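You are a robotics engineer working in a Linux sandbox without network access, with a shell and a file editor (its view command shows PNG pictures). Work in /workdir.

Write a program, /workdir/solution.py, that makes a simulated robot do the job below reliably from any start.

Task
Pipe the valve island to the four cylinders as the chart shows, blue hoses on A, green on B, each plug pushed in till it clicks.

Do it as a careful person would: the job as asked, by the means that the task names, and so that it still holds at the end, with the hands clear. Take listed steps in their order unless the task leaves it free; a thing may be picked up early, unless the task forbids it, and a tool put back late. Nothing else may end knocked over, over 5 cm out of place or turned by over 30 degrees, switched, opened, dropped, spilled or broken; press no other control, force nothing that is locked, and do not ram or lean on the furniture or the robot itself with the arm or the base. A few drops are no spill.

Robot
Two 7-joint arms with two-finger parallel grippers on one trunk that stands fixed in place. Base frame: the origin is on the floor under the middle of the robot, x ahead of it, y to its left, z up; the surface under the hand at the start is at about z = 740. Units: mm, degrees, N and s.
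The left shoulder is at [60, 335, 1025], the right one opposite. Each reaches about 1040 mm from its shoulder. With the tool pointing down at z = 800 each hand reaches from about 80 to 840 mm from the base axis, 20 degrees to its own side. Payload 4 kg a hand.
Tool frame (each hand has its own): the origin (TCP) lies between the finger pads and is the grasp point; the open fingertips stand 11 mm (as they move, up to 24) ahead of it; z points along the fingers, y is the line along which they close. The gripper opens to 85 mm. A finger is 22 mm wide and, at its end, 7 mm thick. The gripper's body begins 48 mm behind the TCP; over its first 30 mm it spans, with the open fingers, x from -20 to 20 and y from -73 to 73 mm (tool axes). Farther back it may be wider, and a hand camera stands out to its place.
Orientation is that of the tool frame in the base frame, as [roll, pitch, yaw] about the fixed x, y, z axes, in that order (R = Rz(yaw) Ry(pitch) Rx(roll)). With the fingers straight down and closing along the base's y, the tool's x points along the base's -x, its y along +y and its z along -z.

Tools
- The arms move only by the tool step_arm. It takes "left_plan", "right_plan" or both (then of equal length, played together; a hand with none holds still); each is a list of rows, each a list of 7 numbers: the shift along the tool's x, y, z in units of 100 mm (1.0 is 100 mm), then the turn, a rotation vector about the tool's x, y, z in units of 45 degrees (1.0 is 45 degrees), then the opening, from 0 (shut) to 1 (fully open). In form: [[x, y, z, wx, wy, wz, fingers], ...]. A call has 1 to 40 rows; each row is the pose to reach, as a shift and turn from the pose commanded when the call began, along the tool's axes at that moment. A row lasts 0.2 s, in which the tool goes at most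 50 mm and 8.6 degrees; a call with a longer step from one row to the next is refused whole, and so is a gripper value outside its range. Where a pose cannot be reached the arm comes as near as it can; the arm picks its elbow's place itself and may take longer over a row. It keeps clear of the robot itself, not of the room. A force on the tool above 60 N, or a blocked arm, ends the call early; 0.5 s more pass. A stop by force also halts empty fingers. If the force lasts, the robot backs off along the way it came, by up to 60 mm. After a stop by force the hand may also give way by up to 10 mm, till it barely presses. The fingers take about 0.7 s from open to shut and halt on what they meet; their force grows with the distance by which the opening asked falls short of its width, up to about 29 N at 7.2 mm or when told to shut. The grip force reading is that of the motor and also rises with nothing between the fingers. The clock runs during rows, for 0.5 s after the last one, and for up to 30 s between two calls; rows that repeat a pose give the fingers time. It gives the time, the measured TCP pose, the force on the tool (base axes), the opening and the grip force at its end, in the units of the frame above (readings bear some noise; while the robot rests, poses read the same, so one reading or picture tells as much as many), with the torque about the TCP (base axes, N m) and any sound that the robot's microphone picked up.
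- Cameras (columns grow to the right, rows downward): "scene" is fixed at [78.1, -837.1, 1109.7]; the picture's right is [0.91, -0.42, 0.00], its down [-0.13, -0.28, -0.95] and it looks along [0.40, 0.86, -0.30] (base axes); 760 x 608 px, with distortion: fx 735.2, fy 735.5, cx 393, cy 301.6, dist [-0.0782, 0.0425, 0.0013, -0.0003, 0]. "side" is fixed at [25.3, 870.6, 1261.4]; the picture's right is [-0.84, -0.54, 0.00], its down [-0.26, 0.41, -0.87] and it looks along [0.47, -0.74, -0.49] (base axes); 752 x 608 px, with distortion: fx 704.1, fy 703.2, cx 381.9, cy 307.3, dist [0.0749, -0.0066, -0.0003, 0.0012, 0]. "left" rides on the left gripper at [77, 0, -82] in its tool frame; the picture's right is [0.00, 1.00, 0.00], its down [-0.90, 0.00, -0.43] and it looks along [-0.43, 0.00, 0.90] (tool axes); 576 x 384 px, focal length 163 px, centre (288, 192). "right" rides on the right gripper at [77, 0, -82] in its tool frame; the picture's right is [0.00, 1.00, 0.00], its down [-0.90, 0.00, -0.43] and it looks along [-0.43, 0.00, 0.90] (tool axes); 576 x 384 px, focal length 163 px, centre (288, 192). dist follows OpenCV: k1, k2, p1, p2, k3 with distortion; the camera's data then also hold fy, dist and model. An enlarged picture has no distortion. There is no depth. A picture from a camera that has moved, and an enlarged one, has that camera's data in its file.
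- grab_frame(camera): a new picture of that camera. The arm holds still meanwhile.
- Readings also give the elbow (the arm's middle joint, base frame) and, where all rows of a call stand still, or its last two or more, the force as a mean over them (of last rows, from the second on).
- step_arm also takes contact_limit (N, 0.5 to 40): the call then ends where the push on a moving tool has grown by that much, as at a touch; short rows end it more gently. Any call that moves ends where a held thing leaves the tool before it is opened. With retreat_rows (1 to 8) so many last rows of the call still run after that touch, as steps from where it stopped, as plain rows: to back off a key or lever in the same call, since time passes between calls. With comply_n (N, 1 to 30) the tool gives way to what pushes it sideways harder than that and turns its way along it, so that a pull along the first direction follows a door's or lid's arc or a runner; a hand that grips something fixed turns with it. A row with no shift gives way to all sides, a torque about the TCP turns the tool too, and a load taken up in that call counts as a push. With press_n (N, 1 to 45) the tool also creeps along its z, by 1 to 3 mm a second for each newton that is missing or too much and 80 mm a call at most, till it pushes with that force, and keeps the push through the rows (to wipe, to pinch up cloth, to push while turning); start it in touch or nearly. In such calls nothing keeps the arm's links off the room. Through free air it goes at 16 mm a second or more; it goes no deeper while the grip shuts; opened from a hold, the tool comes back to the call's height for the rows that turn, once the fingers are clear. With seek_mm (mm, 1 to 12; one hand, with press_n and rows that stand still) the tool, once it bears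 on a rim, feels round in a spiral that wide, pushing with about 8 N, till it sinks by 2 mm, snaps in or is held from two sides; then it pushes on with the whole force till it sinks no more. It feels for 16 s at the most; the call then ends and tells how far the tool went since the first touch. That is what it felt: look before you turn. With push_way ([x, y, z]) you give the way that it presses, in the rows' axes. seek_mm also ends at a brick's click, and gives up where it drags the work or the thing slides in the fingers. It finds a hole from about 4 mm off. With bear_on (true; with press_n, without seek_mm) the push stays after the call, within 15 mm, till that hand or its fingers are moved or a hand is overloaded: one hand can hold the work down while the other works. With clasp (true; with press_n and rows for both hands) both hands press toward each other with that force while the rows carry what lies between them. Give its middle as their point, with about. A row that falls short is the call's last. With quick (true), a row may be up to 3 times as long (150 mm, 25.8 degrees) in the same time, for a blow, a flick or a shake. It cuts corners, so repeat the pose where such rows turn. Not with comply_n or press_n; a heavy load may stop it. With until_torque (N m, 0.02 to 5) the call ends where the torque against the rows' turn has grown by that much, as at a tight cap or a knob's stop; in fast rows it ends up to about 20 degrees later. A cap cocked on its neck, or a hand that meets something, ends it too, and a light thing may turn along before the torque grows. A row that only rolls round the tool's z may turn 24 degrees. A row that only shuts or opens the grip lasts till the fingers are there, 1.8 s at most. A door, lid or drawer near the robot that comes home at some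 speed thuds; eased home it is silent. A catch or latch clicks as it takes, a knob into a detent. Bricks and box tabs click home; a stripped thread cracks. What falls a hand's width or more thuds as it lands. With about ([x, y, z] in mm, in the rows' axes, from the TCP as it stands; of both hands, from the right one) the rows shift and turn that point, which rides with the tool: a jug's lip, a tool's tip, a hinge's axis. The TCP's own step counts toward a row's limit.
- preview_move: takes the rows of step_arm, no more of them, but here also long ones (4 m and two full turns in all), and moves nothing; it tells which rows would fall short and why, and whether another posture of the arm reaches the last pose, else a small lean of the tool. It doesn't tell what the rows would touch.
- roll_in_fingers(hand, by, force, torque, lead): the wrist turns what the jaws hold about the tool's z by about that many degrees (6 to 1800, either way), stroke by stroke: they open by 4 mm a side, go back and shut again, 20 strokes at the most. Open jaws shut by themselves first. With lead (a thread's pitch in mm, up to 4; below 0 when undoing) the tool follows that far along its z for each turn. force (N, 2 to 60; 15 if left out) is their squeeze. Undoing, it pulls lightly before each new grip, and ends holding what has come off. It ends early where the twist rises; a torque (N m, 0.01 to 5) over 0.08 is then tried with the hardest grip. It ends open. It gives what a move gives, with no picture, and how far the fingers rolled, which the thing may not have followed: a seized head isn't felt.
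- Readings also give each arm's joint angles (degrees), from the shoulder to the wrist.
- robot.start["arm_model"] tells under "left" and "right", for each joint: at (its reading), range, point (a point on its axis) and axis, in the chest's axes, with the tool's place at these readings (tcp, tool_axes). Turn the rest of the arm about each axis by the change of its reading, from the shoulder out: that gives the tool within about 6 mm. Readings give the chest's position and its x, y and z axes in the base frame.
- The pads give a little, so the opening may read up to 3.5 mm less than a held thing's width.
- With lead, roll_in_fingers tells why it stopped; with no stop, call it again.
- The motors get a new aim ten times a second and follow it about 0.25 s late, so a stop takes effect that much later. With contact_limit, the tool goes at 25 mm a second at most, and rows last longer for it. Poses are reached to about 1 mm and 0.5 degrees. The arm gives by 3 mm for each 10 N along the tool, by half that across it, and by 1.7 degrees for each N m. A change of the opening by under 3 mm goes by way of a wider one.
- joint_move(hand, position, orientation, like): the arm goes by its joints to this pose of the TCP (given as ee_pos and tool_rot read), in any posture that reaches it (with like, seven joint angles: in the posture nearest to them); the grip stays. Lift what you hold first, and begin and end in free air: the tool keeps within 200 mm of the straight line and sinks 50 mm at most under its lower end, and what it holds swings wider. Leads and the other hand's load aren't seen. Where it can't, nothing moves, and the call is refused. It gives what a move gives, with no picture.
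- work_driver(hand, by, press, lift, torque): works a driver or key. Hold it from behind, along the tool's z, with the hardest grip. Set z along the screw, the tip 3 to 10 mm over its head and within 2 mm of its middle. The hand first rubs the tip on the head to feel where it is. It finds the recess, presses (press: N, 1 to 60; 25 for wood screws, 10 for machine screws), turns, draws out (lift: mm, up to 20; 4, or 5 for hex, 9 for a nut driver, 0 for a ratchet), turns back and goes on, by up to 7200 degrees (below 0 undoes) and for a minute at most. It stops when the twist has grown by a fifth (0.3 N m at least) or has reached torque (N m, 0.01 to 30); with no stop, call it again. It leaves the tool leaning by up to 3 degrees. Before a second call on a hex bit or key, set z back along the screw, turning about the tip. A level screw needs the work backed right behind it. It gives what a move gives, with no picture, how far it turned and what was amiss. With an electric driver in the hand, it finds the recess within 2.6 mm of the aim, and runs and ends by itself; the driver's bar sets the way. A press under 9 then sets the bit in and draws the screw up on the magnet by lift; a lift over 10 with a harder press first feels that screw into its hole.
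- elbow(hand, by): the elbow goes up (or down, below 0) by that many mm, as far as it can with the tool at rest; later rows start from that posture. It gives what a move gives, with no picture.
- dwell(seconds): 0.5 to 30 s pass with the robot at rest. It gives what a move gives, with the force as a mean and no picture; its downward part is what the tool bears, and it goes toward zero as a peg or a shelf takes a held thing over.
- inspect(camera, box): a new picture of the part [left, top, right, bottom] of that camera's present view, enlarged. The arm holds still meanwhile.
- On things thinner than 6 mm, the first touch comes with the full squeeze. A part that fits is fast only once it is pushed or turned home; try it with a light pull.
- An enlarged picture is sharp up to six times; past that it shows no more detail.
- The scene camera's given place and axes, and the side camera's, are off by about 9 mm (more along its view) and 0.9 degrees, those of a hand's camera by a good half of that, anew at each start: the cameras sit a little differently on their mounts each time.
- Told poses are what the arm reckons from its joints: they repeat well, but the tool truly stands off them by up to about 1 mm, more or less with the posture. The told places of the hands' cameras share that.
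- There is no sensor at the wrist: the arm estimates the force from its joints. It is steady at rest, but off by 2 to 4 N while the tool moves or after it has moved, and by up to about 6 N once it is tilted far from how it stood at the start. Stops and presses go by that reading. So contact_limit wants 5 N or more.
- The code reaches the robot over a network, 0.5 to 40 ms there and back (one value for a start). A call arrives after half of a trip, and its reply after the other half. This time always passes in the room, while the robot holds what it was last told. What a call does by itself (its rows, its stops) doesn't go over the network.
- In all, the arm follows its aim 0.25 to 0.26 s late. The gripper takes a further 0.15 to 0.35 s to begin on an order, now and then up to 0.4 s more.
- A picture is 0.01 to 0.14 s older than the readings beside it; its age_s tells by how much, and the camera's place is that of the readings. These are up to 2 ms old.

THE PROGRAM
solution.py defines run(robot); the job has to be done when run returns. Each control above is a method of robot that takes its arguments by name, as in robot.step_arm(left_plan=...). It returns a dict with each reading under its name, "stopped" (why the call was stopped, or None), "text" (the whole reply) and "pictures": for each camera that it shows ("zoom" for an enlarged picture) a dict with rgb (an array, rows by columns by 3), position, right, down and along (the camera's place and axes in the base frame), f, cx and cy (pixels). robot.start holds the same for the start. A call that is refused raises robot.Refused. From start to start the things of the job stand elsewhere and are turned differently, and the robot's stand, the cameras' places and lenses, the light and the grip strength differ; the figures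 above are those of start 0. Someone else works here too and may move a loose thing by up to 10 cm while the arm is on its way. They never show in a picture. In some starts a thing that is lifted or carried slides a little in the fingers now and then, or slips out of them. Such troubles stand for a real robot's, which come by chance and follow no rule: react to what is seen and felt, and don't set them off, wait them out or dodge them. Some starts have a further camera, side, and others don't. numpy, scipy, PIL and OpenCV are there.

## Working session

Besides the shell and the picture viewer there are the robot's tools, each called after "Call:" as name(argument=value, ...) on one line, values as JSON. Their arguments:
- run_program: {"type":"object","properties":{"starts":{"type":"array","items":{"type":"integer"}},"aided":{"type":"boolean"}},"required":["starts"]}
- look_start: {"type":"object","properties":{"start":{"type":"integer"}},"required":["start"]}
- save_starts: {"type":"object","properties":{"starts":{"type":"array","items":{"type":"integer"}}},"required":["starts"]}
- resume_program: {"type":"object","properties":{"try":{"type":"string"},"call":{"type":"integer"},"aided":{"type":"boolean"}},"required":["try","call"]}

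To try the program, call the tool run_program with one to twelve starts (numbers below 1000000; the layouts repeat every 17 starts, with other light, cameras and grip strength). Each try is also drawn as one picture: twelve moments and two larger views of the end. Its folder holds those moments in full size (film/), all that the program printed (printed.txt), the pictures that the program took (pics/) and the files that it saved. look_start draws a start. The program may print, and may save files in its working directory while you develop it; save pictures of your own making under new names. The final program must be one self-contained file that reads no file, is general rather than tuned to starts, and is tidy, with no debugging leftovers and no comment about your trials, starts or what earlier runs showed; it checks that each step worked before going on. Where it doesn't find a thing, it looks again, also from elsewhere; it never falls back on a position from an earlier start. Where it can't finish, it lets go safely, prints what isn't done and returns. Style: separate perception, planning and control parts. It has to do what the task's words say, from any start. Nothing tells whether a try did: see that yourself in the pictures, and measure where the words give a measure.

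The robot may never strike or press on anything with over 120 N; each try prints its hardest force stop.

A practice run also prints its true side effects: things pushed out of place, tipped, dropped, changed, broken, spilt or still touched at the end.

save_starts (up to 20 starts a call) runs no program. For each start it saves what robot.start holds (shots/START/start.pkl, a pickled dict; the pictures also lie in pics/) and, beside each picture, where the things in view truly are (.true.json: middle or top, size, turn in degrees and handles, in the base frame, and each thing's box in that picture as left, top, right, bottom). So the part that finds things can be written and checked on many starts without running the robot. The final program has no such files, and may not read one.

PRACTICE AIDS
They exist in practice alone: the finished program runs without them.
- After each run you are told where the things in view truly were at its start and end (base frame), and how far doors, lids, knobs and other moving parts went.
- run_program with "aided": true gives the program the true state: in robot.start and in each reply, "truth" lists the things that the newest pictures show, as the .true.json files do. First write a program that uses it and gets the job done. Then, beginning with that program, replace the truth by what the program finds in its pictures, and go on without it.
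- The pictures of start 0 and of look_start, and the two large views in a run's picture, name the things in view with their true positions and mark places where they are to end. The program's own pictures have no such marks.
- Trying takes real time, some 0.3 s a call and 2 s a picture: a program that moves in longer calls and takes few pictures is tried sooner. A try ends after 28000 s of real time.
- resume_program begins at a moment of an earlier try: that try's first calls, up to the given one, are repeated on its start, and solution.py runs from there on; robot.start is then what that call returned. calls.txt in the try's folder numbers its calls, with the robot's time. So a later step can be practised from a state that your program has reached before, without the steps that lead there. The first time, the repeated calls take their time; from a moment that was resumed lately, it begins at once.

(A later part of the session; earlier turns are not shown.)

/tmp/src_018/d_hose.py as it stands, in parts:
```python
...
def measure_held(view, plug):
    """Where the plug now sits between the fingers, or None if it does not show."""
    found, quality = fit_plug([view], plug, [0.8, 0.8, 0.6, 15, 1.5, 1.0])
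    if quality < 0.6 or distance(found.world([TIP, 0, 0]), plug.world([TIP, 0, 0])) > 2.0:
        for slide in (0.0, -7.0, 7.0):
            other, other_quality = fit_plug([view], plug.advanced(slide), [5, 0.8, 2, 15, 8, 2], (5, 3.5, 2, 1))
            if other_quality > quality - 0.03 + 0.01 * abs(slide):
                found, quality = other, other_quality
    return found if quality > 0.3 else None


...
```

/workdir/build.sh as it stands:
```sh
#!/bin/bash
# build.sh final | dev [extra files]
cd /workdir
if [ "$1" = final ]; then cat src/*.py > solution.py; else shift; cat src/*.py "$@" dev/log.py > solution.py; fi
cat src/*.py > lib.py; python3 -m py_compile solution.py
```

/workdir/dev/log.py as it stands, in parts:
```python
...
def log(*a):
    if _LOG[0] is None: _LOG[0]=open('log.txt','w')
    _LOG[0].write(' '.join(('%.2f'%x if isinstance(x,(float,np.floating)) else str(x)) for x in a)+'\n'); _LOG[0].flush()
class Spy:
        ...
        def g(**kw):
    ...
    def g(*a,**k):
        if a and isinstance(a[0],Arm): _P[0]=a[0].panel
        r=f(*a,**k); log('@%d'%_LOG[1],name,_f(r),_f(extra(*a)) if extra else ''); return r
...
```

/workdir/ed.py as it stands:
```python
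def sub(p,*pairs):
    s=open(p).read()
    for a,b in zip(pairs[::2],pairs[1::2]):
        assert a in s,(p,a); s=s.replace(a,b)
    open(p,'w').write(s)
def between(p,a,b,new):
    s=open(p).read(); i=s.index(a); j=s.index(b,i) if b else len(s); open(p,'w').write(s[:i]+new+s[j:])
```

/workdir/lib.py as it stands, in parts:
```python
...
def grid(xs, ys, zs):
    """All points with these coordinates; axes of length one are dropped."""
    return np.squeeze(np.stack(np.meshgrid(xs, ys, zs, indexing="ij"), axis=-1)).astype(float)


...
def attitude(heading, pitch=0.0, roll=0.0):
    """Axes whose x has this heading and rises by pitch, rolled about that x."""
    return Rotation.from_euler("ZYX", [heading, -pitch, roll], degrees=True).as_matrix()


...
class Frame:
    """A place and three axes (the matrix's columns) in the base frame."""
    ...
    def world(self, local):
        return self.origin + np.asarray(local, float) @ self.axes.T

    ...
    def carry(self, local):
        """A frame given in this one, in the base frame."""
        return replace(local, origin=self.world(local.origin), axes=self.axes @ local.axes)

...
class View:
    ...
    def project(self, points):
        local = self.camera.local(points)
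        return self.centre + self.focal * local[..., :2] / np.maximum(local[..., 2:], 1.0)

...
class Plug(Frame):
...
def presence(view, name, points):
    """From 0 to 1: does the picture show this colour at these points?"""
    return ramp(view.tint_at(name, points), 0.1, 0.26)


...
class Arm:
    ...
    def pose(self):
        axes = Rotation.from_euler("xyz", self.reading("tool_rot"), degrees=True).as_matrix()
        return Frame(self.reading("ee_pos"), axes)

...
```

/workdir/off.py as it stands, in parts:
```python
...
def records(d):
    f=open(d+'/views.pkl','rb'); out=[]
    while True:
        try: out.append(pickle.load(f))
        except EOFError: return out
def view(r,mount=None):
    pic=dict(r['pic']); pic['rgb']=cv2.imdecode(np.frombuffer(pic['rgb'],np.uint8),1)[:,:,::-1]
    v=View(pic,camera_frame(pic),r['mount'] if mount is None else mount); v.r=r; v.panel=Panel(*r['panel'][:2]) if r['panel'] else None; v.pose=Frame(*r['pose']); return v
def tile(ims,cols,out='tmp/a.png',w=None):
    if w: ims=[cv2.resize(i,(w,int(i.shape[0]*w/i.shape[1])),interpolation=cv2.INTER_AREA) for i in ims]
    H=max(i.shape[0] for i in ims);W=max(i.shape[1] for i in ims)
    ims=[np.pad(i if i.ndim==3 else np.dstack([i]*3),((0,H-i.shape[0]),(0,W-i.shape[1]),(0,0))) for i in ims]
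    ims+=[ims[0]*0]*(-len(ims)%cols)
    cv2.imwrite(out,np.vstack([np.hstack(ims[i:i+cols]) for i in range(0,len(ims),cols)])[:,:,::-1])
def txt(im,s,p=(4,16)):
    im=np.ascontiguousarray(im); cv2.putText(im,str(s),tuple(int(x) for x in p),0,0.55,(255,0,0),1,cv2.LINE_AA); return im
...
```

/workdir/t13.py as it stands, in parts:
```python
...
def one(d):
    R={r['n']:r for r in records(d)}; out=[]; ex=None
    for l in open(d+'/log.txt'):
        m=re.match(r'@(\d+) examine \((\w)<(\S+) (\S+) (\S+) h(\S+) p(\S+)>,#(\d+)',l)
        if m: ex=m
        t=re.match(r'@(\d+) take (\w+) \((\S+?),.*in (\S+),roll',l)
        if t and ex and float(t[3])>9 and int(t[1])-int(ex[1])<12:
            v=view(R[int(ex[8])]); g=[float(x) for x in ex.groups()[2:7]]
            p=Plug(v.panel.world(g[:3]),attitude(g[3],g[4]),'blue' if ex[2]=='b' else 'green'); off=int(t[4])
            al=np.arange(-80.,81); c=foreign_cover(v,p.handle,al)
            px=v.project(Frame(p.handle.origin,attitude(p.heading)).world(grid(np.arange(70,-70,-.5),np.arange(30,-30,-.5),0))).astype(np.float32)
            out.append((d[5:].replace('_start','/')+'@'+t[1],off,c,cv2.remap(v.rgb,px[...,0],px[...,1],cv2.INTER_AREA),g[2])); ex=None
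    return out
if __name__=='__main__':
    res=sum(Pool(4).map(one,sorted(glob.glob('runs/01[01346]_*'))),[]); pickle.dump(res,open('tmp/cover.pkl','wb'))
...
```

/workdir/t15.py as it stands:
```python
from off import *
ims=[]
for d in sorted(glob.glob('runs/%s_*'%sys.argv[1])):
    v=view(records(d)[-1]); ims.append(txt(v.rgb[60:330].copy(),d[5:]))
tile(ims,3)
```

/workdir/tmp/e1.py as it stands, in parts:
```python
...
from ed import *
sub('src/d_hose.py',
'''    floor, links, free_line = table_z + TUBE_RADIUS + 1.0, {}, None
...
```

View /workdir/tmp/a.png

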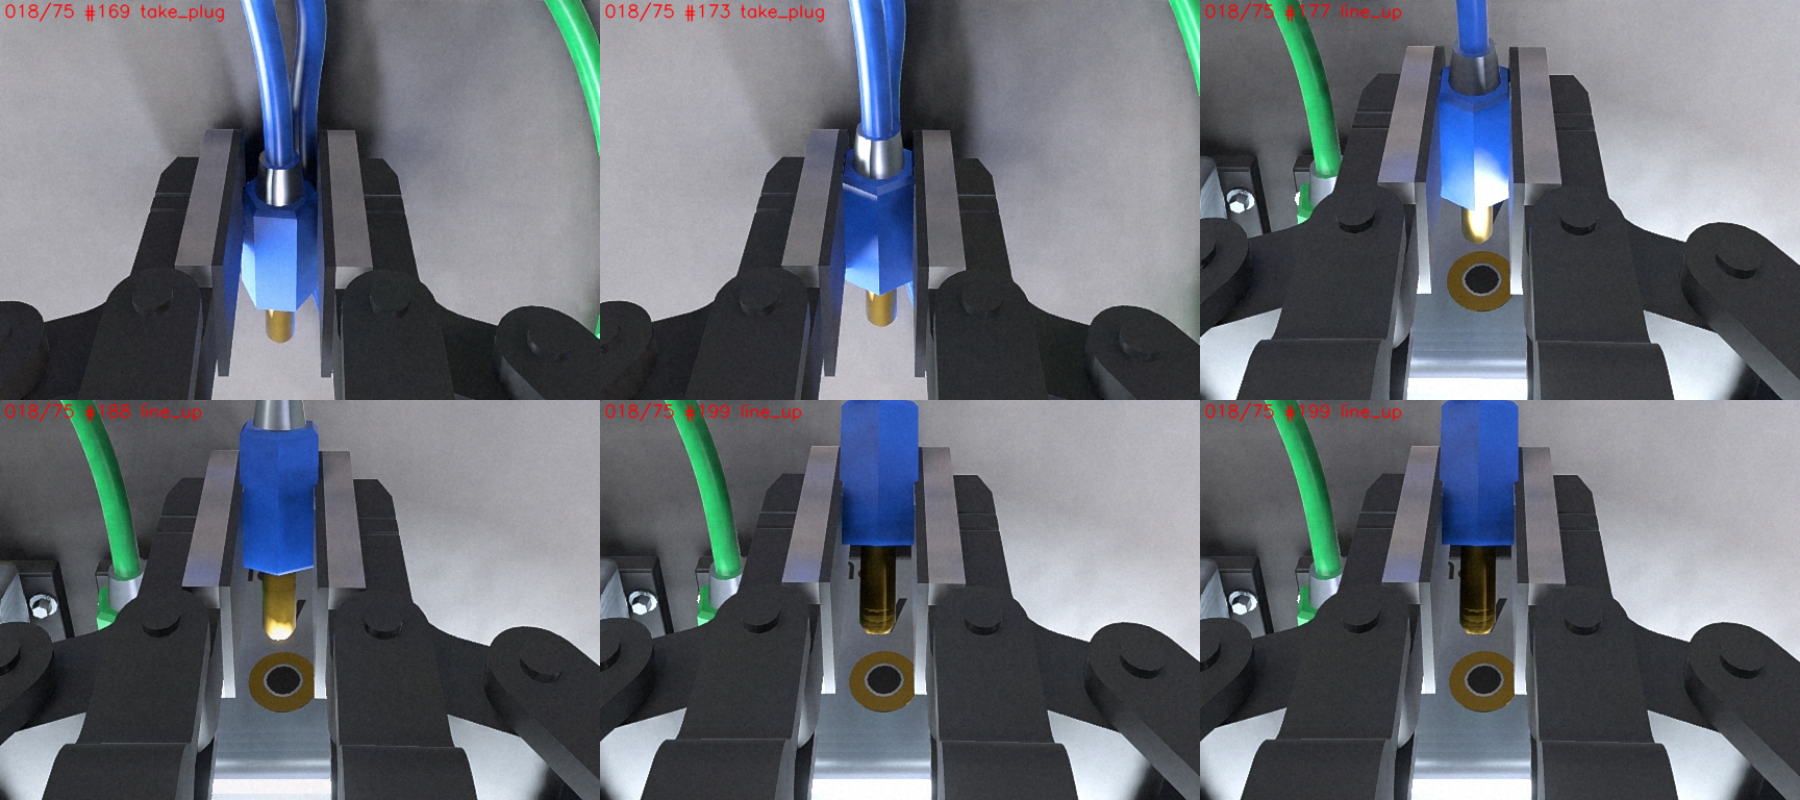

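```bash
cd /workdir && cat > t16.py <<'E'
from off import *
import re
from multiprocessing import Pool
def one(d):
    R={r['n']:r for r in records(d)}; out=[]; L=open(d+'/log.txt').read()
    for m in re.finditer(r'@(\d+) line_up \((\w)<(\S+) (\S+) (\S+) h(\S+) p([^>]+)>',L):
        if int(m[1]) not in R: continue
        v=view(R[int(m[1])]); g=[float(x) for x in m.groups()[2:7]]
        p=v.pose.carry(Plug(np.array(g[:3]),attitude(g[3],g[4]),'blue' if m[2]=='b' else 'green'))
        nx=re.search(r'@\d+ (enter False|push_home \w+)',L[m.end():]); ok=nx and nx[1]=='push_home True'
        up=Frame(p.origin,attitude(p.heading,p.pitch))
        S=up.world(grid([-15,-17],[-2,0,2],3.5)); fer=presence(v,p.colour,S).mean()
        B=up.world(grid([-8,0,8],[-2,0,2],5)); br=presence(v,'brass',B).mean()
        im=v.rgb.copy()
        for q in v.project(np.r_[S.reshape(-1,3),B.reshape(-1,3)]): cv2.circle(im,tuple(int(x) for x in q),2,(255,0,0),-1)
        out.append((d[6:].replace('_start','/')+'@'+m[1],bool(ok),fer,br,im[0:330,190:350].copy()))
    return out
if __name__=='__main__':
    res=sum(Pool(4).map(one,sorted(glob.glob('runs/01[3468]_*'))),[])
    print(len(res),sum(not r[1] for r in res))
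    print('ok fer',sorted([round(float(r[2]),2) for r in res if r[1]])[-20:]); print('ok br',sorted([round(float(r[3]),2) for r in res if r[1]])[-10:])
    print([(r[0],round(float(r[2]),2),round(float(r[3]),2)) for r in res if not r[1]])
    sel=[r for r in res if not r[1]][:24]+sorted([r for r in res if r[1]],key=lambda r:-r[2])[:6]
    tile([txt(txt(r[4],r[0]),'%d %.2f %.2f'%r[1:4],(2,320)) for r in sel],10)
E
python3 t16.py
```

```text
661 13
ok fer [0.08, 0.09, 0.11, 0.12, 0.12, 0.13, 0.14, 0.14, 0.15, 0.15, 0.16, 0.17, 0.18, 0.19, 0.2, 0.33, 0.33, 0.38, 0.39, 0.54]
ok br [0.0, 0.0, 0.0, 0.0, 0.0, 0.0, 0.0, 0.0, 0.0, 0.0]
[('13/28@134', 0.0, 0.0), ('13/28@347', 0.01, 0.0), ('13/28@353', 1.0, 0.0), ('13/28@365', 1.0, 0.0), ('14/37@523', 1.0, 0.0), ('14/37@535', 1.0, 0.33), ('14/37@546', 1.0, 0.33), ('16/53@537', 1.0, 0.0), ('16/53@549', 1.0, 0.33), ('16/53@560', 1.0, 0.29), ('18/75@177', 0.1, 0.0), ('18/75@188', 1.0, 0.33), ('18/75@199', 1.0, 0.44)]
```

View /workdir/tmp/a.png

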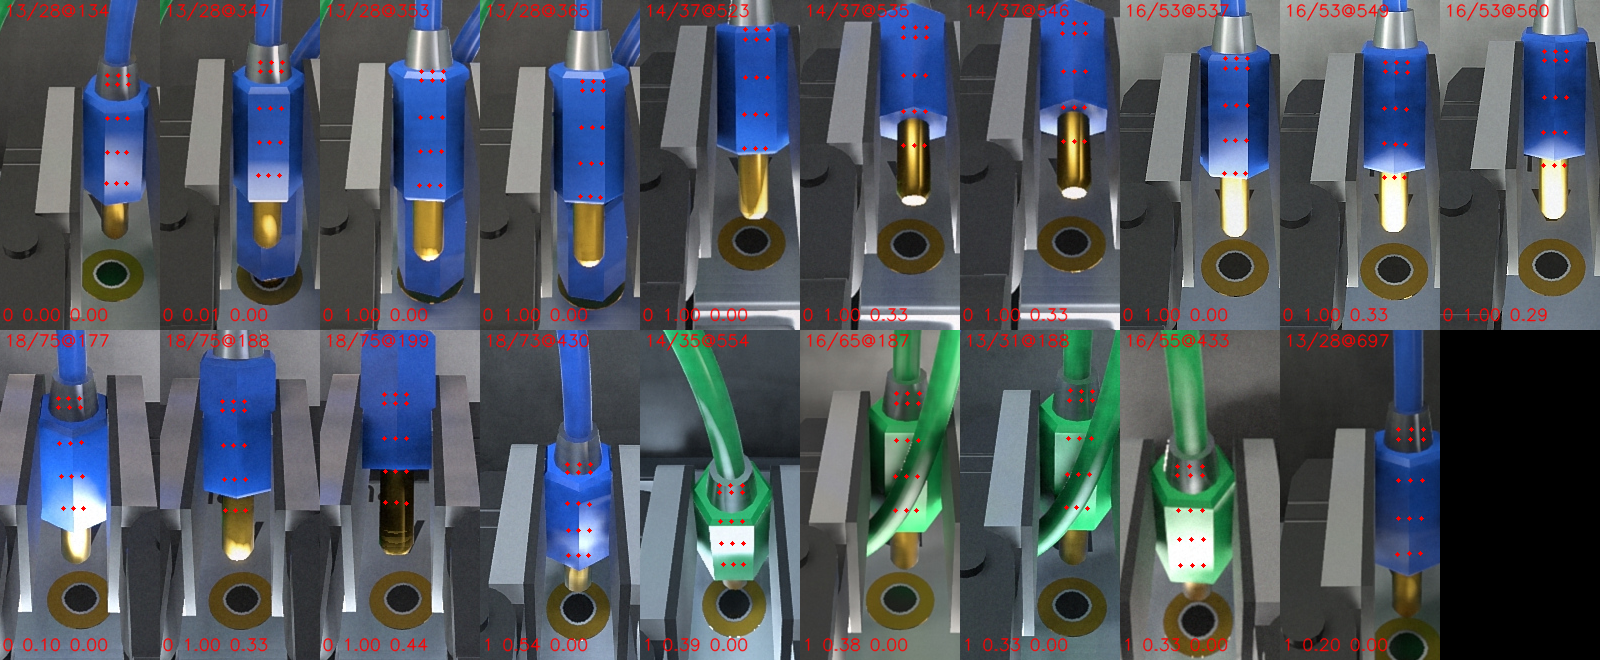

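```bash
cd /workdir && python3 - <<'E'
from ed import *
sub('src/d_hose.py','''    """Where the plug now sits between the fingers, or None if it does not show."""
''','''    """Where the plug now sits between the fingers, or None if it does not show.

    Nor does it count if it has tipped so far that its body hides the ferrule's place.
    """
''','''    return found if quality > 0.3 else None
''','''    ferrule = Frame(found.origin, attitude(found.heading, found.pitch)).world(grid([-15, -17], [-2, 0, 2], 3.5))
    return found if quality > 0.3 and presence(view, plug.colour, ferrule).mean() < 0.8 else None
''')
E
./build.sh dev && rm -rf /tmp/src_019 && cp -r src /tmp/src_019; cat t12.py | head -20
```

```text
from off import *
from multiprocessing import Pool
def one(d):
    R=records(d); labels={}; out=[]
    for r in R:
        if r['who']=='read_labels':
            v=view(r); s=SIDES[r['arm']]
            labels.update({p:cylinder_label(v,v.panel,p) for p in CYLINDER_PORTS if PORT_OFFSETS[p]*s>0})
        if r['who']=='read_chart':
            v=view(r); w=chart_words(v)
            if w is None: out.append((d,r['n'],None,None,v.rgb,None,None)); continue
            lk=np.array([[word_likeness(x,labels[p]) for p in CYLINDER_PORTS] for x in w])
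            o=sorted(((lk[range(4),o].sum(),o) for o in itertools.permutations(range(4))),reverse=True)
            out.append((d,r['n'],o[:2],lk,v.rgb,w,dict(labels)))
    return out
res=sum(Pool(4).map(one,sorted(glob.glob('runs/%s_*'%sys.argv[1]))),[]); ims=[]
for d,n,o,lk,rgb,w,lab in res:
    print(d[5:],n,o and '%.2f margin %.2f %s'%(o[0][0],o[0][0]-o[1][0],np.round(100*lk[range(4),(1,0,3,2)]).astype(int)))
    if o is None or o[0][0]<3.62 or o[0][0]-o[1][0]<0.25:
        im=np.zeros((384,576),np.uint8)
```

Call:
run_program(starts=[85,86,88,93,100,96,94,92,91,87,101,97], aided=true)

```text
start 85: the program ran to its end; ended at 894 s after 621 calls; force stops 0; side effects: none; picture: runs/019_start85/film.png
truly, at the start (base frame, mm): blue air hose middle [398.0, 330.0, 743.0]; blue hose plug middle [399.0, 514.0, 747.0], turned 3.0 degrees; blue hose plug middle [346.0, 153.0, 747.0], turned -14.0 degrees; green air hose middle [389.0, 310.0, 745.0]; green hose plug middle [334.0, 488.0, 747.0], turned 16.0 degrees; green hose plug middle [411.0, 125.0, 747.0], turned 8.0 degrees; blue air hose middle [448.0, 266.0, 743.0]; blue hose plug middle [436.0, 452.0, 747.0], turned 0.0 degrees; blue hose plug middle [436.0, 80.0, 747.0], turned 0.0 degrees; green air hose middle [519.0, 251.0, 743.0]; green hose plug middle [541.0, 436.0, 747.0], turned -18.0 degrees; green hose plug middle [483.0, 67.0, 747.0], turned -10.0 degrees; blue air hose middle [318.0, -58.0, 743.0]; blue hose plug middle [289.0, 126.0, 747.0], turned 3.0 degrees; blue hose plug middle [326.0, -245.0, 747.0], turned 6.0 degrees; green air hose middle [371.0, -147.0, 743.0]
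truly, at the end (base frame, mm): blue air hose middle [426.0, 195.0, 776.0]; blue hose plug middle [526.0, 243.0, 786.0], turned -91.0 degrees; blue hose plug middle [526.0, 145.0, 786.0], turned 90.0 degrees; green air hose middle [428.0, 169.0, 772.0]; green hose plug middle [526.0, 213.0, 786.0], turned -91.0 degrees; green hose plug middle [526.0, 115.0, 786.0], turned 90.0 degrees; blue air hose middle [450.0, 207.0, 773.0]; blue hose plug middle [526.0, 330.0, 786.0], turned -90.0 degrees; blue hose plug middle [526.0, 85.0, 786.0], turned 90.0 degrees; green air hose middle [450.0, 177.0, 770.0]; green hose plug middle [526.0, 300.0, 786.0], turned -88.0 degrees; green hose plug middle [526.0, 55.0, 786.0], turned 90.0 degrees; blue air hose middle [427.0, -85.0, 774.0]; blue hose plug middle [526.0, -35.0, 786.0], turned -90.0 degrees; blue hose plug middle [526.0, -133.0, 786.0], turned 91.0 degrees; green air hose middle [427.0, -115.0, 772.0]

start 86: the program ran to its end; ended at 951 s after 639 calls; force stops 0; side effects: none; picture: runs/019_start86/film.png
truly, at the start (base frame, mm): blue air hose middle [406.0, 288.0, 743.0]; blue hose plug middle [381.0, 473.0, 747.0], turned 4.0 degrees; blue hose plug middle [408.0, 101.0, 747.0], turned 4.0 degrees; green air hose middle [465.0, 251.0, 743.0]; green hose plug middle [454.0, 437.0, 747.0], turned 0.0 degrees; green hose plug middle [452.0, 64.0, 747.0], turned 0.0 degrees; blue air hose middle [497.0, 312.0, 743.0]; blue hose plug middle [483.0, 499.0, 747.0], turned 0.0 degrees; blue hose plug middle [486.0, 126.0, 747.0], turned 0.0 degrees; green air hose middle [565.0, 266.0, 743.0]; green hose plug middle [584.0, 452.0, 747.0], turned -10.0 degrees; green hose plug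 middle [522.0, 84.0, 747.0], turned -9.0 degrees; blue air hose middle [543.0, -263.0, 743.0]; blue hose plug middle [561.0, -78.0, 747.0], turned -11.0 degrees; blue hose plug middle [497.0, -443.0, 747.0], turned -12.0 degrees; green air hose middle [579.0, -129.0, 743.0]
truly, at the end (base frame, mm): blue air hose middle [476.0, 195.0, 770.0]; blue hose plug middle [575.0, 243.0, 786.0], turned -90.0 degrees; blue hose plug middle [575.0, 145.0, 786.0], turned 90.0 degrees; green air hose middle [476.0, 166.0, 768.0]; green hose plug middle [575.0, 213.0, 786.0], turned -90.0 degrees; green hose plug middle [575.0, 115.0, 786.0], turned 90.0 degrees; blue air hose middle [500.0, 208.0, 770.0]; blue hose plug middle [576.0, 330.0, 786.0], turned -90.0 degrees; blue hose plug middle [576.0, 85.0, 786.0], turned 90.0 degrees; green air hose middle [499.0, 177.0, 772.0]; green hose plug middle [575.0, 300.0, 786.0], turned -90.0 degrees; green hose plug middle [576.0, 55.0, 786.0], turned 90.0 degrees; blue air hose middle [500.0, -97.0, 773.0]; blue hose plug middle [576.0, 25.0, 786.0], turned -90.0 degrees; blue hose plug middle [575.0, -220.0, 786.0], turned 89.0 degrees; green air hose middle [479.0, -114.0, 764.0]

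start 88: the program ran to its end; ended at 856 s after 600 calls; force stops 0; side effects: none; picture: runs/019_start88/film.png
truly, at the start (base frame, mm): blue air hose middle [343.0, 209.0, 745.0]; blue hose plug middle [327.0, 392.0, 747.0], turned 6.0 degrees; blue hose plug middle [308.0, 27.0, 747.0], turned -11.0 degrees; green air hose middle [327.0, 111.0, 743.0]; green hose plug middle [289.0, 292.0, 747.0], turned 8.0 degrees; green hose plug middle [319.0, -73.0, 747.0], turned -6.0 degrees; blue air hose middle [406.0, 226.0, 743.0]; blue hose plug middle [372.0, 410.0, 747.0], turned 7.0 degrees; blue hose plug middle [417.0, 39.0, 747.0], turned 7.0 degrees; green air hose middle [465.0, 238.0, 743.0]; green hose plug middle [419.0, 420.0, 747.0], turned 10.0 degrees; green hose plug middle [487.0, 53.0, 747.0], turned 10.0 degrees; blue air hose middle [338.0, -249.0, 743.0]; blue hose plug middle [335.0, -62.0, 747.0], turned -4.0 degrees; blue hose plug middle [318.0, -435.0, 747.0], turned -3.0 degrees; green air hose middle [379.0, -190.0, 743.0]
truly, at the end (base frame, mm): blue air hose middle [427.0, 146.0, 770.0]; blue hose plug middle [526.0, 193.0, 786.0], turned -90.0 degrees; blue hose plug middle [526.0, 95.0, 786.0], turned 89.0 degrees; green air hose middle [427.0, 107.0, 786.0]; green hose plug middle [526.0, 163.0, 786.0], turned -91.0 degrees; green hose plug middle [526.0, 65.0, 786.0], turned 93.0 degrees; blue air hose middle [450.0, 156.0, 773.0]; blue hose plug middle [526.0, 280.0, 786.0], turned -90.0 degrees; blue hose plug middle [526.0, 35.0, 786.0], turned 91.0 degrees; green air hose middle [451.0, 127.0, 771.0]; green hose plug middle [526.0, 250.0, 786.0], turned -89.0 degrees; green hose plug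 middle [526.0, 5.0, 786.0], turned 90.0 degrees; blue air hose middle [427.0, -133.0, 772.0]; blue hose plug middle [526.0, -85.0, 786.0], turned -91.0 degrees; blue hose plug middle [526.0, -183.0, 786.0], turned 90.0 degrees; green air hose middle [427.0, -162.0, 771.0]

start 93: the program ran to its end; ended at 785 s after 548 calls; force stops 0; side effects: none; picture: runs/019_start93/film.png
truly, at the start (base frame, mm): blue air hose middle [330.0, 256.0, 743.0]; blue hose plug middle [292.0, 439.0, 747.0], turned 8.0 degrees; blue hose plug middle [343.0, 69.0, 747.0], turned 8.0 degrees; green air hose middle [446.0, 339.0, 743.0]; green hose plug middle [453.0, 526.0, 747.0], turned -6.0 degrees; green hose plug middle [415.0, 155.0, 747.0], turned -6.0 degrees; blue air hose middle [524.0, 306.0, 743.0]; blue hose plug middle [518.0, 493.0, 747.0], turned -2.0 degrees; blue hose plug middle [506.0, 120.0, 747.0], turned -2.0 degrees; green air hose middle [478.0, 265.0, 743.0]; green hose plug middle [463.0, 451.0, 747.0], turned 2.0 degrees; green hose plug middle [468.0, 78.0, 747.0], turned 1.0 degrees; blue air hose middle [350.0, -219.0, 743.0]; blue hose plug middle [354.0, -32.0, 747.0], turned -5.0 degrees; blue hose plug middle [322.0, -404.0, 747.0], turned -5.0 degrees; green air hose middle [409.0, -153.0, 743.0]
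truly, at the end (base frame, mm): blue air hose middle [427.0, 196.0, 771.0]; blue hose plug middle [526.0, 243.0, 786.0], turned -91.0 degrees; blue hose plug middle [526.0, 145.0, 786.0], turned 90.0 degrees; green air hose middle [429.0, 162.0, 772.0]; green hose plug middle [526.0, 213.0, 786.0], turned 89.0 degrees; green hose plug middle [526.0, 115.0, 786.0], turned -89.0 degrees; blue air hose middle [451.0, 206.0, 772.0]; blue hose plug middle [526.0, 330.0, 786.0], turned -90.0 degrees; blue hose plug middle [526.0, 85.0, 786.0], turned 91.0 degrees; green air hose middle [449.0, 179.0, 773.0]; green hose plug middle [526.0, 300.0, 786.0], turned -90.0 degrees; green hose plug middle [526.0, 56.0, 786.0], turned 88.0 degrees; blue air hose middle [427.0, -83.0, 772.0]; blue hose plug middle [526.0, -35.0, 786.0], turned -91.0 degrees; blue hose plug middle [526.0, -133.0, 786.0], turned 89.0 degrees; green air hose middle [428.0, -115.0, 768.0]

start 100: the program ran to its end; ended at 777 s after 559 calls; force stops 0; side effects: none; picture: runs/019_start100/film.png
truly, at the start (base frame, mm): blue air hose middle [346.0, 354.0, 743.0]; blue hose plug middle [345.0, 541.0, 747.0], turned -3.0 degrees; blue hose plug middle [323.0, 169.0, 747.0], turned -3.0 degrees; green air hose middle [409.0, 333.0, 743.0]; green hose plug middle [389.0, 519.0, 747.0], turned 2.0 degrees; green hose plug middle [404.0, 146.0, 747.0], turned 2.0 degrees; blue air hose middle [518.0, 392.0, 743.0]; blue hose plug middle [510.0, 579.0, 747.0], turned -1.0 degrees; blue hose plug middle [502.0, 206.0, 747.0], turned -1.0 degrees; green air hose middle [463.0, 355.0, 743.0]; green hose plug middle [441.0, 541.0, 747.0], turned 3.0 degrees; green hose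 plug middle [460.0, 168.0, 747.0], turned 3.0 degrees; blue air hose middle [356.0, -120.0, 743.0]; blue hose plug middle [352.0, 67.0, 747.0], turned -3.0 degrees; blue hose plug middle [336.0, -305.0, 747.0], turned -2.0 degrees; green air hose middle [403.0, -108.0, 743.0]
truly, at the end (base frame, mm): blue air hose middle [427.0, 245.0, 772.0]; blue hose plug middle [526.0, 293.0, 786.0], turned -90.0 degrees; blue hose plug middle [526.0, 195.0, 786.0], turned 90.0 degrees; green air hose middle [427.0, 216.0, 771.0]; green hose plug middle [526.0, 263.0, 786.0], turned -90.0 degrees; green hose plug middle [526.0, 165.0, 786.0], turned 91.0 degrees; blue air hose middle [453.0, 252.0, 773.0]; blue hose plug middle [526.0, 380.0, 786.0], turned -90.0 degrees; blue hose plug middle [526.0, 135.0, 786.0], turned 89.0 degrees; green air hose middle [450.0, 228.0, 772.0]; green hose plug middle [526.0, 350.0, 786.0], turned -90.0 degrees; green hose plug middle [526.0, 106.0, 786.0], turned 88.0 degrees; blue air hose middle [427.0, -34.0, 772.0]; blue hose plug middle [526.0, 15.0, 786.0], turned -91.0 degrees; blue hose plug middle [526.0, -83.0, 786.0], turned 89.0 degrees; green air hose middle [427.0, -64.0, 770.0]

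start 96: the program ran to its end; ended at 939 s after 654 calls; force stops 0; side effects: none; picture: runs/019_start96/film.png
truly, at the start (base frame, mm): blue air hose middle [434.0, 324.0, 745.0]; blue hose plug middle [401.0, 509.0, 747.0], turned -1.0 degrees; blue hose plug middle [468.0, 139.0, 747.0], turned 15.0 degrees; green air hose middle [317.0, 277.0, 743.0]; green hose plug middle [265.0, 457.0, 747.0], turned 12.0 degrees; green hose plug middle [345.0, 93.0, 747.0], turned 12.0 degrees; blue air hose middle [390.0, 303.0, 743.0]; blue hose plug middle [363.0, 488.0, 747.0], turned 4.0 degrees; blue hose plug middle [392.0, 116.0, 747.0], turned 4.0 degrees; green air hose middle [452.0, 261.0, 743.0]; green hose plug middle [488.0, 444.0, 747.0], turned -24.0 degrees; green hose plug middle [430.0, 74.0, 747.0], turned 2.0 degrees; blue air hose middle [291.0, -177.0, 745.0]; blue hose plug middle [218.0, -11.0, 747.0], turned 28.0 degrees; blue hose plug middle [292.0, -358.0, 747.0], turned -6.0 degrees; green air hose middle [274.0, -83.0, 743.0]
truly, at the end (base frame, mm): blue air hose middle [397.0, 208.0, 776.0]; blue hose plug middle [475.0, 330.0, 786.0], turned -91.0 degrees; blue hose plug middle [476.0, 85.0, 786.0], turned 90.0 degrees; green air hose middle [376.0, 167.0, 774.0]; green hose plug middle [475.0, 213.0, 786.0], turned -90.0 degrees; green hose plug middle [476.0, 115.0, 786.0], turned 90.0 degrees; blue air hose middle [379.0, 197.0, 767.0]; blue hose plug middle [476.0, 243.0, 786.0], turned -91.0 degrees; blue hose plug middle [476.0, 145.0, 786.0], turned 90.0 degrees; green air hose middle [400.0, 179.0, 774.0]; green hose plug middle [476.0, 300.0, 786.0], turned -90.0 degrees; green hose plug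 middle [476.0, 55.0, 786.0], turned 90.0 degrees; blue air hose middle [377.0, -83.0, 771.0]; blue hose plug middle [476.0, -35.0, 786.0], turned -91.0 degrees; blue hose plug middle [476.0, -133.0, 786.0], turned 89.0 degrees; green air hose middle [376.0, -113.0, 777.0]

start 94: the program ran to its end; ended at 845 s after 577 calls; force stops 0; side effects: none; picture: runs/019_start94/film.png
truly, at the start (base frame, mm): blue air hose middle [444.0, 383.0, 743.0]; blue hose plug middle [451.0, 568.0, 747.0], turned 1.0 degrees; blue hose plug middle [411.0, 200.0, 747.0], turned -1.0 degrees; green air hose middle [466.0, 312.0, 745.0]; green hose plug middle [412.0, 485.0, 747.0], turned 22.0 degrees; green hose plug middle [443.0, 134.0, 747.0], turned -14.0 degrees; blue air hose middle [574.0, 372.0, 747.0]; blue hose plug middle [566.0, 560.0, 747.0], turned -1.0 degrees; blue hose plug middle [568.0, 183.0, 747.0], turned 7.0 degrees; green air hose middle [553.0, 312.0, 743.0]; green hose plug middle [536.0, 499.0, 747.0], turned -5.0 degrees; green hose plug middle [565.0, 125.0, 747.0], turned 8.0 degrees; blue air hose middle [458.0, -202.0, 743.0]; blue hose plug middle [427.0, -18.0, 747.0], turned 6.0 degrees; blue hose plug middle [466.0, -389.0, 747.0], turned 6.0 degrees; green air hose middle [389.0, -127.0, 743.0]
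truly, at the end (base frame, mm): blue air hose middle [477.0, 245.0, 773.0]; blue hose plug middle [576.0, 293.0, 786.0], turned -91.0 degrees; blue hose plug middle [576.0, 195.0, 786.0], turned 90.0 degrees; green air hose middle [478.0, 220.0, 770.0]; green hose plug middle [576.0, 263.0, 786.0], turned -91.0 degrees; green hose plug middle [576.0, 165.0, 786.0], turned 91.0 degrees; blue air hose middle [501.0, 257.0, 771.0]; blue hose plug middle [576.0, 380.0, 786.0], turned -90.0 degrees; blue hose plug middle [576.0, 135.0, 786.0], turned 90.0 degrees; green air hose middle [499.0, 228.0, 773.0]; green hose plug middle [575.0, 350.0, 786.0], turned -90.0 degrees; green hose plug middle [576.0, 106.0, 786.0], turned 88.0 degrees; blue air hose middle [478.0, -34.0, 770.0]; blue hose plug middle [576.0, 15.0, 786.0], turned -92.0 degrees; blue hose plug middle [576.0, -83.0, 786.0], turned 90.0 degrees; green air hose middle [477.0, -63.0, 771.0]

start 92: the program ran to its end; ended at 790 s after 556 calls; force stops 0; side effects: none; picture: runs/019_start92/film.png
truly, at the start (base frame, mm): blue air hose middle [539.0, 339.0, 743.0]; blue hose plug middle [536.0, 526.0, 747.0], turned -3.0 degrees; blue hose plug middle [519.0, 154.0, 747.0], turned -2.0 degrees; green air hose middle [505.0, 277.0, 743.0]; green hose plug middle [509.0, 464.0, 747.0], turned -5.0 degrees; green hose plug middle [477.0, 93.0, 747.0], turned -5.0 degrees; blue air hose middle [589.0, 249.0, 743.0]; blue hose plug middle [568.0, 435.0, 747.0], turned 3.0 degrees; blue hose plug middle [587.0, 62.0, 747.0], turned 3.0 degrees; green air hose middle [656.0, 301.0, 743.0]; green hose plug middle [652.0, 487.0, 747.0], turned -2.0 degrees; green hose plug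 middle [636.0, 115.0, 747.0], turned -2.0 degrees; blue air hose middle [504.0, -219.0, 743.0]; blue hose plug middle [488.0, -33.0, 747.0], turned 1.0 degrees; blue hose plug middle [496.0, -406.0, 747.0], turned 1.0 degrees; green air hose middle [595.0, -263.0, 743.0]
truly, at the end (base frame, mm): blue air hose middle [578.0, 197.0, 768.0]; blue hose plug middle [676.0, 243.0, 786.0], turned -91.0 degrees; blue hose plug middle [676.0, 145.0, 786.0], turned 89.0 degrees; green air hose middle [577.0, 167.0, 770.0]; green hose plug middle [676.0, 213.0, 786.0], turned -91.0 degrees; green hose plug middle [676.0, 115.0, 786.0], turned 90.0 degrees; blue air hose middle [600.0, 207.0, 772.0]; blue hose plug middle [676.0, 330.0, 786.0], turned -90.0 degrees; blue hose plug middle [676.0, 85.0, 786.0], turned 90.0 degrees; green air hose middle [601.0, 178.0, 770.0]; green hose plug middle [675.0, 300.0, 786.0], turned -90.0 degrees; green hose plug middle [676.0, 55.0, 786.0], turned 89.0 degrees; blue air hose middle [577.0, -83.0, 774.0]; blue hose plug middle [676.0, -35.0, 786.0], turned -90.0 degrees; blue hose plug middle [676.0, -133.0, 786.0], turned 89.0 degrees; green air hose middle [600.0, -126.0, 774.0]

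start 91: the program ran to its end; ended at 1052 s after 724 calls; force stops 0; side effects: none; picture: runs/019_start91/film.png
truly, at the start (base frame, mm): blue air hose middle [284.0, 124.0, 743.0]; blue hose plug middle [270.0, 311.0, 747.0], turned 1.0 degrees; blue hose plug middle [274.0, -62.0, 747.0], turned 1.0 degrees; green air hose middle [342.0, 132.0, 743.0]; green hose plug middle [312.0, 316.0, 747.0], turned 6.0 degrees; green hose plug middle [348.0, -55.0, 747.0], turned 6.0 degrees; blue air hose middle [396.0, 123.0, 743.0]; blue hose plug middle [384.0, 310.0, 747.0], turned 0.0 degrees; blue hose plug middle [384.0, -63.0, 747.0], turned 0.0 degrees; green air hose middle [461.0, 115.0, 743.0]; green hose plug middle [443.0, 301.0, 747.0], turned 2.0 degrees; green hose plug middle [454.0, -72.0, 747.0], turned 2.0 degrees; blue air hose middle [309.0, -368.0, 745.0]; blue hose plug middle [361.0, -190.0, 747.0], turned -34.0 degrees; blue hose plug middle [283.0, -555.0, 747.0], turned -1.0 degrees; green air hose middle [305.0, -309.0, 745.0]
truly, at the end (base frame, mm): blue air hose middle [377.0, 45.0, 773.0]; blue hose plug middle [476.0, 93.0, 786.0], turned -90.0 degrees; blue hose plug middle [476.0, -5.0, 786.0], turned 90.0 degrees; green air hose middle [377.0, 16.0, 770.0]; green hose plug middle [476.0, 63.0, 786.0], turned -90.0 degrees; green hose plug middle [476.0, -35.0, 786.0], turned 91.0 degrees; blue air hose middle [400.0, 58.0, 773.0]; blue hose plug middle [476.0, 180.0, 786.0], turned -90.0 degrees; blue hose plug middle [476.0, -65.0, 786.0], turned 90.0 degrees; green air hose middle [402.0, 28.0, 770.0]; green hose plug middle [476.0, 150.0, 786.0], turned -90.0 degrees; green hose plug middle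 [476.0, -95.0, 786.0], turned 90.0 degrees; blue air hose middle [379.0, -236.0, 764.0]; blue hose plug middle [476.0, -184.0, 786.0], turned -91.0 degrees; blue hose plug middle [476.0, -283.0, 786.0], turned 89.0 degrees; green air hose middle [381.0, -269.0, 771.0]

start 87: the program ran to its end; ended at 806 s after 565 calls; force stops 0; side effects: none; picture: runs/019_start87/film.png
truly, at the start (base frame, mm): blue air hose middle [450.0, 245.0, 743.0]; blue hose plug middle [420.0, 429.0, 747.0], turned 6.0 degrees; blue hose plug middle [456.0, 58.0, 747.0], turned 6.0 degrees; green air hose middle [408.0, 125.0, 743.0]; green hose plug middle [396.0, 311.0, 747.0], turned 0.0 degrees; green hose plug middle [395.0, -62.0, 747.0], turned 0.0 degrees; blue air hose middle [616.0, 267.0, 743.0]; blue hose plug middle [596.0, 453.0, 747.0], turned 0.0 degrees; blue hose plug middle [626.0, 79.0, 747.0], turned 7.0 degrees; green air hose middle [603.0, 229.0, 745.0]; green hose plug middle [669.0, 405.0, 747.0], turned -34.0 degrees; green hose plug middle [571.0, 45.0, 747.0], turned 6.0 degrees; blue air hose middle [426.0, -137.0, 745.0]; blue hose plug middle [385.0, 46.0, 747.0], turned 11.0 degrees; blue hose plug middle [448.0, -323.0, 747.0], turned 12.0 degrees; green air hose middle [495.0, -259.0, 743.0]
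truly, at the end (base frame, mm): blue air hose middle [526.0, 144.0, 775.0]; blue hose plug middle [626.0, 193.0, 786.0], turned -91.0 degrees; blue hose plug middle [626.0, 95.0, 786.0], turned 90.0 degrees; green air hose middle [526.0, 116.0, 775.0]; green hose plug middle [626.0, 163.0, 786.0], turned -91.0 degrees; green hose plug middle [625.0, 65.0, 786.0], turned 90.0 degrees; blue air hose middle [550.0, 157.0, 771.0]; blue hose plug middle [626.0, 280.0, 786.0], turned -90.0 degrees; blue hose plug middle [626.0, 35.0, 786.0], turned 89.0 degrees; green air hose middle [547.0, 131.0, 775.0]; green hose plug middle [626.0, 250.0, 786.0], turned -83.0 degrees; green hose plug middle [626.0, 5.0, 786.0], turned 91.0 degrees; blue air hose middle [527.0, -134.0, 769.0]; blue hose plug middle [626.0, -85.0, 786.0], turned -90.0 degrees; blue hose plug middle [626.0, -183.0, 786.0], turned 90.0 degrees; green air hose middle [527.0, -165.0, 767.0]

start 101: the program ran to its end; ended at 869 s after 594 calls; force stops 0; side effects: none; picture: runs/019_start101/film.png
truly, at the start (base frame, mm): blue air hose middle [374.0, 238.0, 743.0]; blue hose plug middle [387.0, 424.0, 747.0], turned -8.0 degrees; blue hose plug middle [338.0, 54.0, 747.0], turned -8.0 degrees; green air hose middle [572.0, 360.0, 747.0]; green hose plug middle [561.0, 546.0, 747.0], turned 5.0 degrees; green hose plug middle [540.0, 177.0, 748.0], turned -2.0 degrees; blue air hose middle [512.0, 327.0, 743.0]; blue hose plug middle [512.0, 514.0, 747.0], turned -4.0 degrees; blue hose plug middle [488.0, 142.0, 747.0], turned -4.0 degrees; green air hose middle [567.0, 259.0, 743.0]; green hose plug middle [543.0, 443.0, 747.0], turned -3.0 degrees; green hose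 plug middle [565.0, 73.0, 747.0], turned -1.0 degrees; blue air hose middle [383.0, -197.0, 743.0]; blue hose plug middle [345.0, -14.0, 747.0], turned 8.0 degrees; blue hose plug middle [398.0, -383.0, 747.0], turned 8.0 degrees; green air hose middle [427.0, -173.0, 743.0]
truly, at the end (base frame, mm): blue air hose middle [476.0, 194.0, 778.0]; blue hose plug middle [576.0, 243.0, 786.0], turned -90.0 degrees; blue hose plug middle [576.0, 145.0, 786.0], turned 91.0 degrees; green air hose middle [478.0, 167.0, 766.0]; green hose plug middle [576.0, 213.0, 786.0], turned -121.0 degrees; green hose plug middle [576.0, 115.0, 786.0], turned 92.0 degrees; blue air hose middle [498.0, 207.0, 778.0]; blue hose plug middle [575.0, 330.0, 786.0], turned -90.0 degrees; blue hose plug middle [576.0, 85.0, 786.0], turned 90.0 degrees; green air hose middle [499.0, 178.0, 774.0]; green hose plug middle [576.0, 300.0, 786.0], turned -88.0 degrees; green hose plug middle [576.0, 56.0, 786.0], turned 88.0 degrees; blue air hose middle [477.0, -84.0, 774.0]; blue hose plug middle [576.0, -35.0, 786.0], turned -90.0 degrees; blue hose plug middle [576.0, -133.0, 786.0], turned 90.0 degrees; green air hose middle [477.0, -113.0, 772.0]

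start 97: the program ran to its end; ended at 991 s after 671 calls; force stops 0; side effects: none; picture: runs/019_start97/film.png
truly, at the start (base frame, mm): blue air hose middle [423.0, 202.0, 743.0]; blue hose plug middle [400.0, 387.0, 747.0], turned 3.0 degrees; blue hose plug middle [422.0, 15.0, 747.0], turned 3.0 degrees; green air hose middle [616.0, 164.0, 743.0]; green hose plug middle [596.0, 350.0, 747.0], turned -1.0 degrees; green hose plug middle [617.0, -23.0, 747.0], turned 1.0 degrees; blue air hose middle [520.0, 255.0, 743.0]; blue hose plug middle [521.0, 442.0, 747.0], turned -4.0 degrees; blue hose plug middle [495.0, 70.0, 747.0], turned -4.0 degrees; green air hose middle [624.0, 243.0, 745.0]; green hose plug middle [619.0, 429.0, 747.0], turned -1.0 degrees; green hose plug middle [594.0, 60.0, 747.0], turned -8.0 degrees; blue air hose middle [457.0, -232.0, 743.0]; blue hose plug middle [433.0, -46.0, 747.0], turned 4.0 degrees; blue hose plug middle [457.0, -419.0, 747.0], turned 4.0 degrees; green air hose middle [528.0, -249.0, 743.0]
truly, at the end (base frame, mm): blue air hose middle [527.0, 195.0, 774.0]; blue hose plug middle [626.0, 243.0, 786.0], turned -90.0 degrees; blue hose plug middle [626.0, 145.0, 786.0], turned 90.0 degrees; green air hose middle [528.0, 175.0, 770.0]; green hose plug middle [626.0, 213.0, 786.0], turned -91.0 degrees; green hose plug middle [626.0, 115.0, 786.0], turned 89.0 degrees; blue air hose middle [553.0, 200.0, 770.0]; blue hose plug middle [626.0, 330.0, 786.0], turned -89.0 degrees; blue hose plug middle [626.0, 85.0, 786.0], turned 90.0 degrees; green air hose middle [549.0, 183.0, 774.0]; green hose plug middle [626.0, 300.0, 786.0], turned -89.0 degrees; green hose plug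 middle [626.0, 56.0, 786.0], turned 87.0 degrees; blue air hose middle [527.0, -84.0, 772.0]; blue hose plug middle [626.0, -35.0, 786.0], turned -90.0 degrees; blue hose plug middle [626.0, -133.0, 786.0], turned 90.0 degrees; green air hose middle [527.0, -113.0, 769.0]
```

```bash
cd /workdir && python3 sum.py 019; cat runs/019_*/printed.txt | head; python3 t12.py '01[89]' | awk '{print $1,$3,$5}' | tr '\n' ';'; python3 t15.py 019
```

```text
019_start85 t894 [r10] 7 no-free_ends@91 [i6] 1 [i30] 6 [i12] 0 5 3 [i12] 4 2 [r-15] 9 15 [i6] shiftT@359 shiftT@380 [i36p-8] 8 shiftT@428 no-take@447 shiftF@447 shiftT@462 14 [i6] 11 13 10 12 OK6
019_start86 t952 7 [i12] 1 shiftT@149 6 0 5 3 4 2 [i-6r-25] 8 shiftT@364 14 [i24p-7] 9 15 shiftT@467 shiftT@488 [r-15] 11 13 shiftT@561 [i-12] 10 12 OK6
019_start87 t806 shiftT@83 7 [i12] 1 [i18] 6 [i30] 0 4 2 [i12] 5 3 [r-15] 9 [i24] 15 8 [i30] 14 11 13 10 12 OK6
019_start88 t856 [r10] 7 [i24] 1 6 [i6] STOP#166 FAIL0@166 [i30] shiftT@199 0 4 2 shiftT@298 5 3 [r-20] 8 [i12] 14 [i-30] 9 15 11 13 10 12 OK6
019_start91 t1052 [r20] 7 [i18] 1 [i12] 6 0 5 3 4 STOP#277 2 [r20] 8 J#322 [i24] 14 no-examine@365 no-plan_shift@377 no-examine@389 no-plan_shift@389 no-examine@401 no-plan_shift@401 no-examine@413 no-plan_shift@413 10 no-take@457 shiftF@457 no-take@469 shiftF@469 shiftT@482 [i24] 12 shiftT@527 [r-10] 9 shiftT@577 15 shiftT@624 SOUND#626 [i6] shiftT@646 11 [p-8] 13 OK6
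019_start92 t790 [r10] 7 [i12] 1 6 [i30] 0 4 [i36] 2 5 STOP#285 3 9 [i18] 15 11 shiftT@399 13 [i12] 8 [i30] 14 10 12 OK6
019_start93 t785 [r20] 6 [i18] 0 [r20] 7 [r-15] 1 shiftT@193 5 3 4 2 [r-10] 9 [i12] 15 [i-30] 8 14 11 13 10 12 OK6
019_start94 t845 [r25] 7 1 shiftT@136 6 no-take@180 shiftF@180 [p-7] shiftT@196 0 5 3 [i30] 4 2 [r-15] 9 15 8 [i36] 14 10 12 11 13 OK6
019_start96 t939 7 [i6r-15] 1 [r25] 6 [i18] FAIL0@165 0 shiftT@225 no-examine@231 shiftT@249 4 2 5 3 9 [i24] 15 8 14 10 12 11 no-free_ends@558 shiftT@579 no-free_ends@582 shiftT@603 13 OK6
019_start97 t991 [i-6r15] 7 no-take@113 shiftF@113 [i12r-20] shiftT@129 1 shiftT@180 [r15] 5 3 6 STOP#275 FAIL0@275 [i12] shiftT@308 0 4 2 [i-12r-10] 9 shiftT@442 shiftT@463 15 8 [i-36] 14 11 13 10 12 OK6
019_start100 t777 [r15] 6 [i18] 0 no-take@140 no-take_plug@140 [i12r10] 7 [i18] 1 5 [i12] 3 4 2 [r-10] 9 [i18] 15 8 [i42] 14 11 [i24] 13 10 12 OK6
019_start101 t868 [r25] 7 shiftT@109 1 [i30] 5 [i18] 3 shiftT@218 6 [i24] shiftT@266 0 4 2 8 [i30] 14 9 15 11 13 10 12 OK6
018_start70 3.85 0.96;018_start72 3.82 1.00;018_start73 3.82 0.97;018_start74 3.88 0.97;018_start75 3.89 1.01;018_start77 3.86 1.02;018_start78 3.82 0.94;018_start79 3.90 1.01;018_start80 3.84 0.94;018_start81 3.81 0.93;018_start82 3.84 1.02;018_start84 3.86 0.97;019_start100 3.84 0.93;019_start101 3.79 0.88;019_start85 3.80 0.89;019_start86 3.78 0.93;019_start87 3.81 0.94;019_start88 3.70 0.75;019_start91 3.85 0.99;019_start92 3.82 0.93;019_start93 3.77 0.90;019_start94 3.87 1.01;019_start96 3.91 1.03;019_start97 3.79 0.86;
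```

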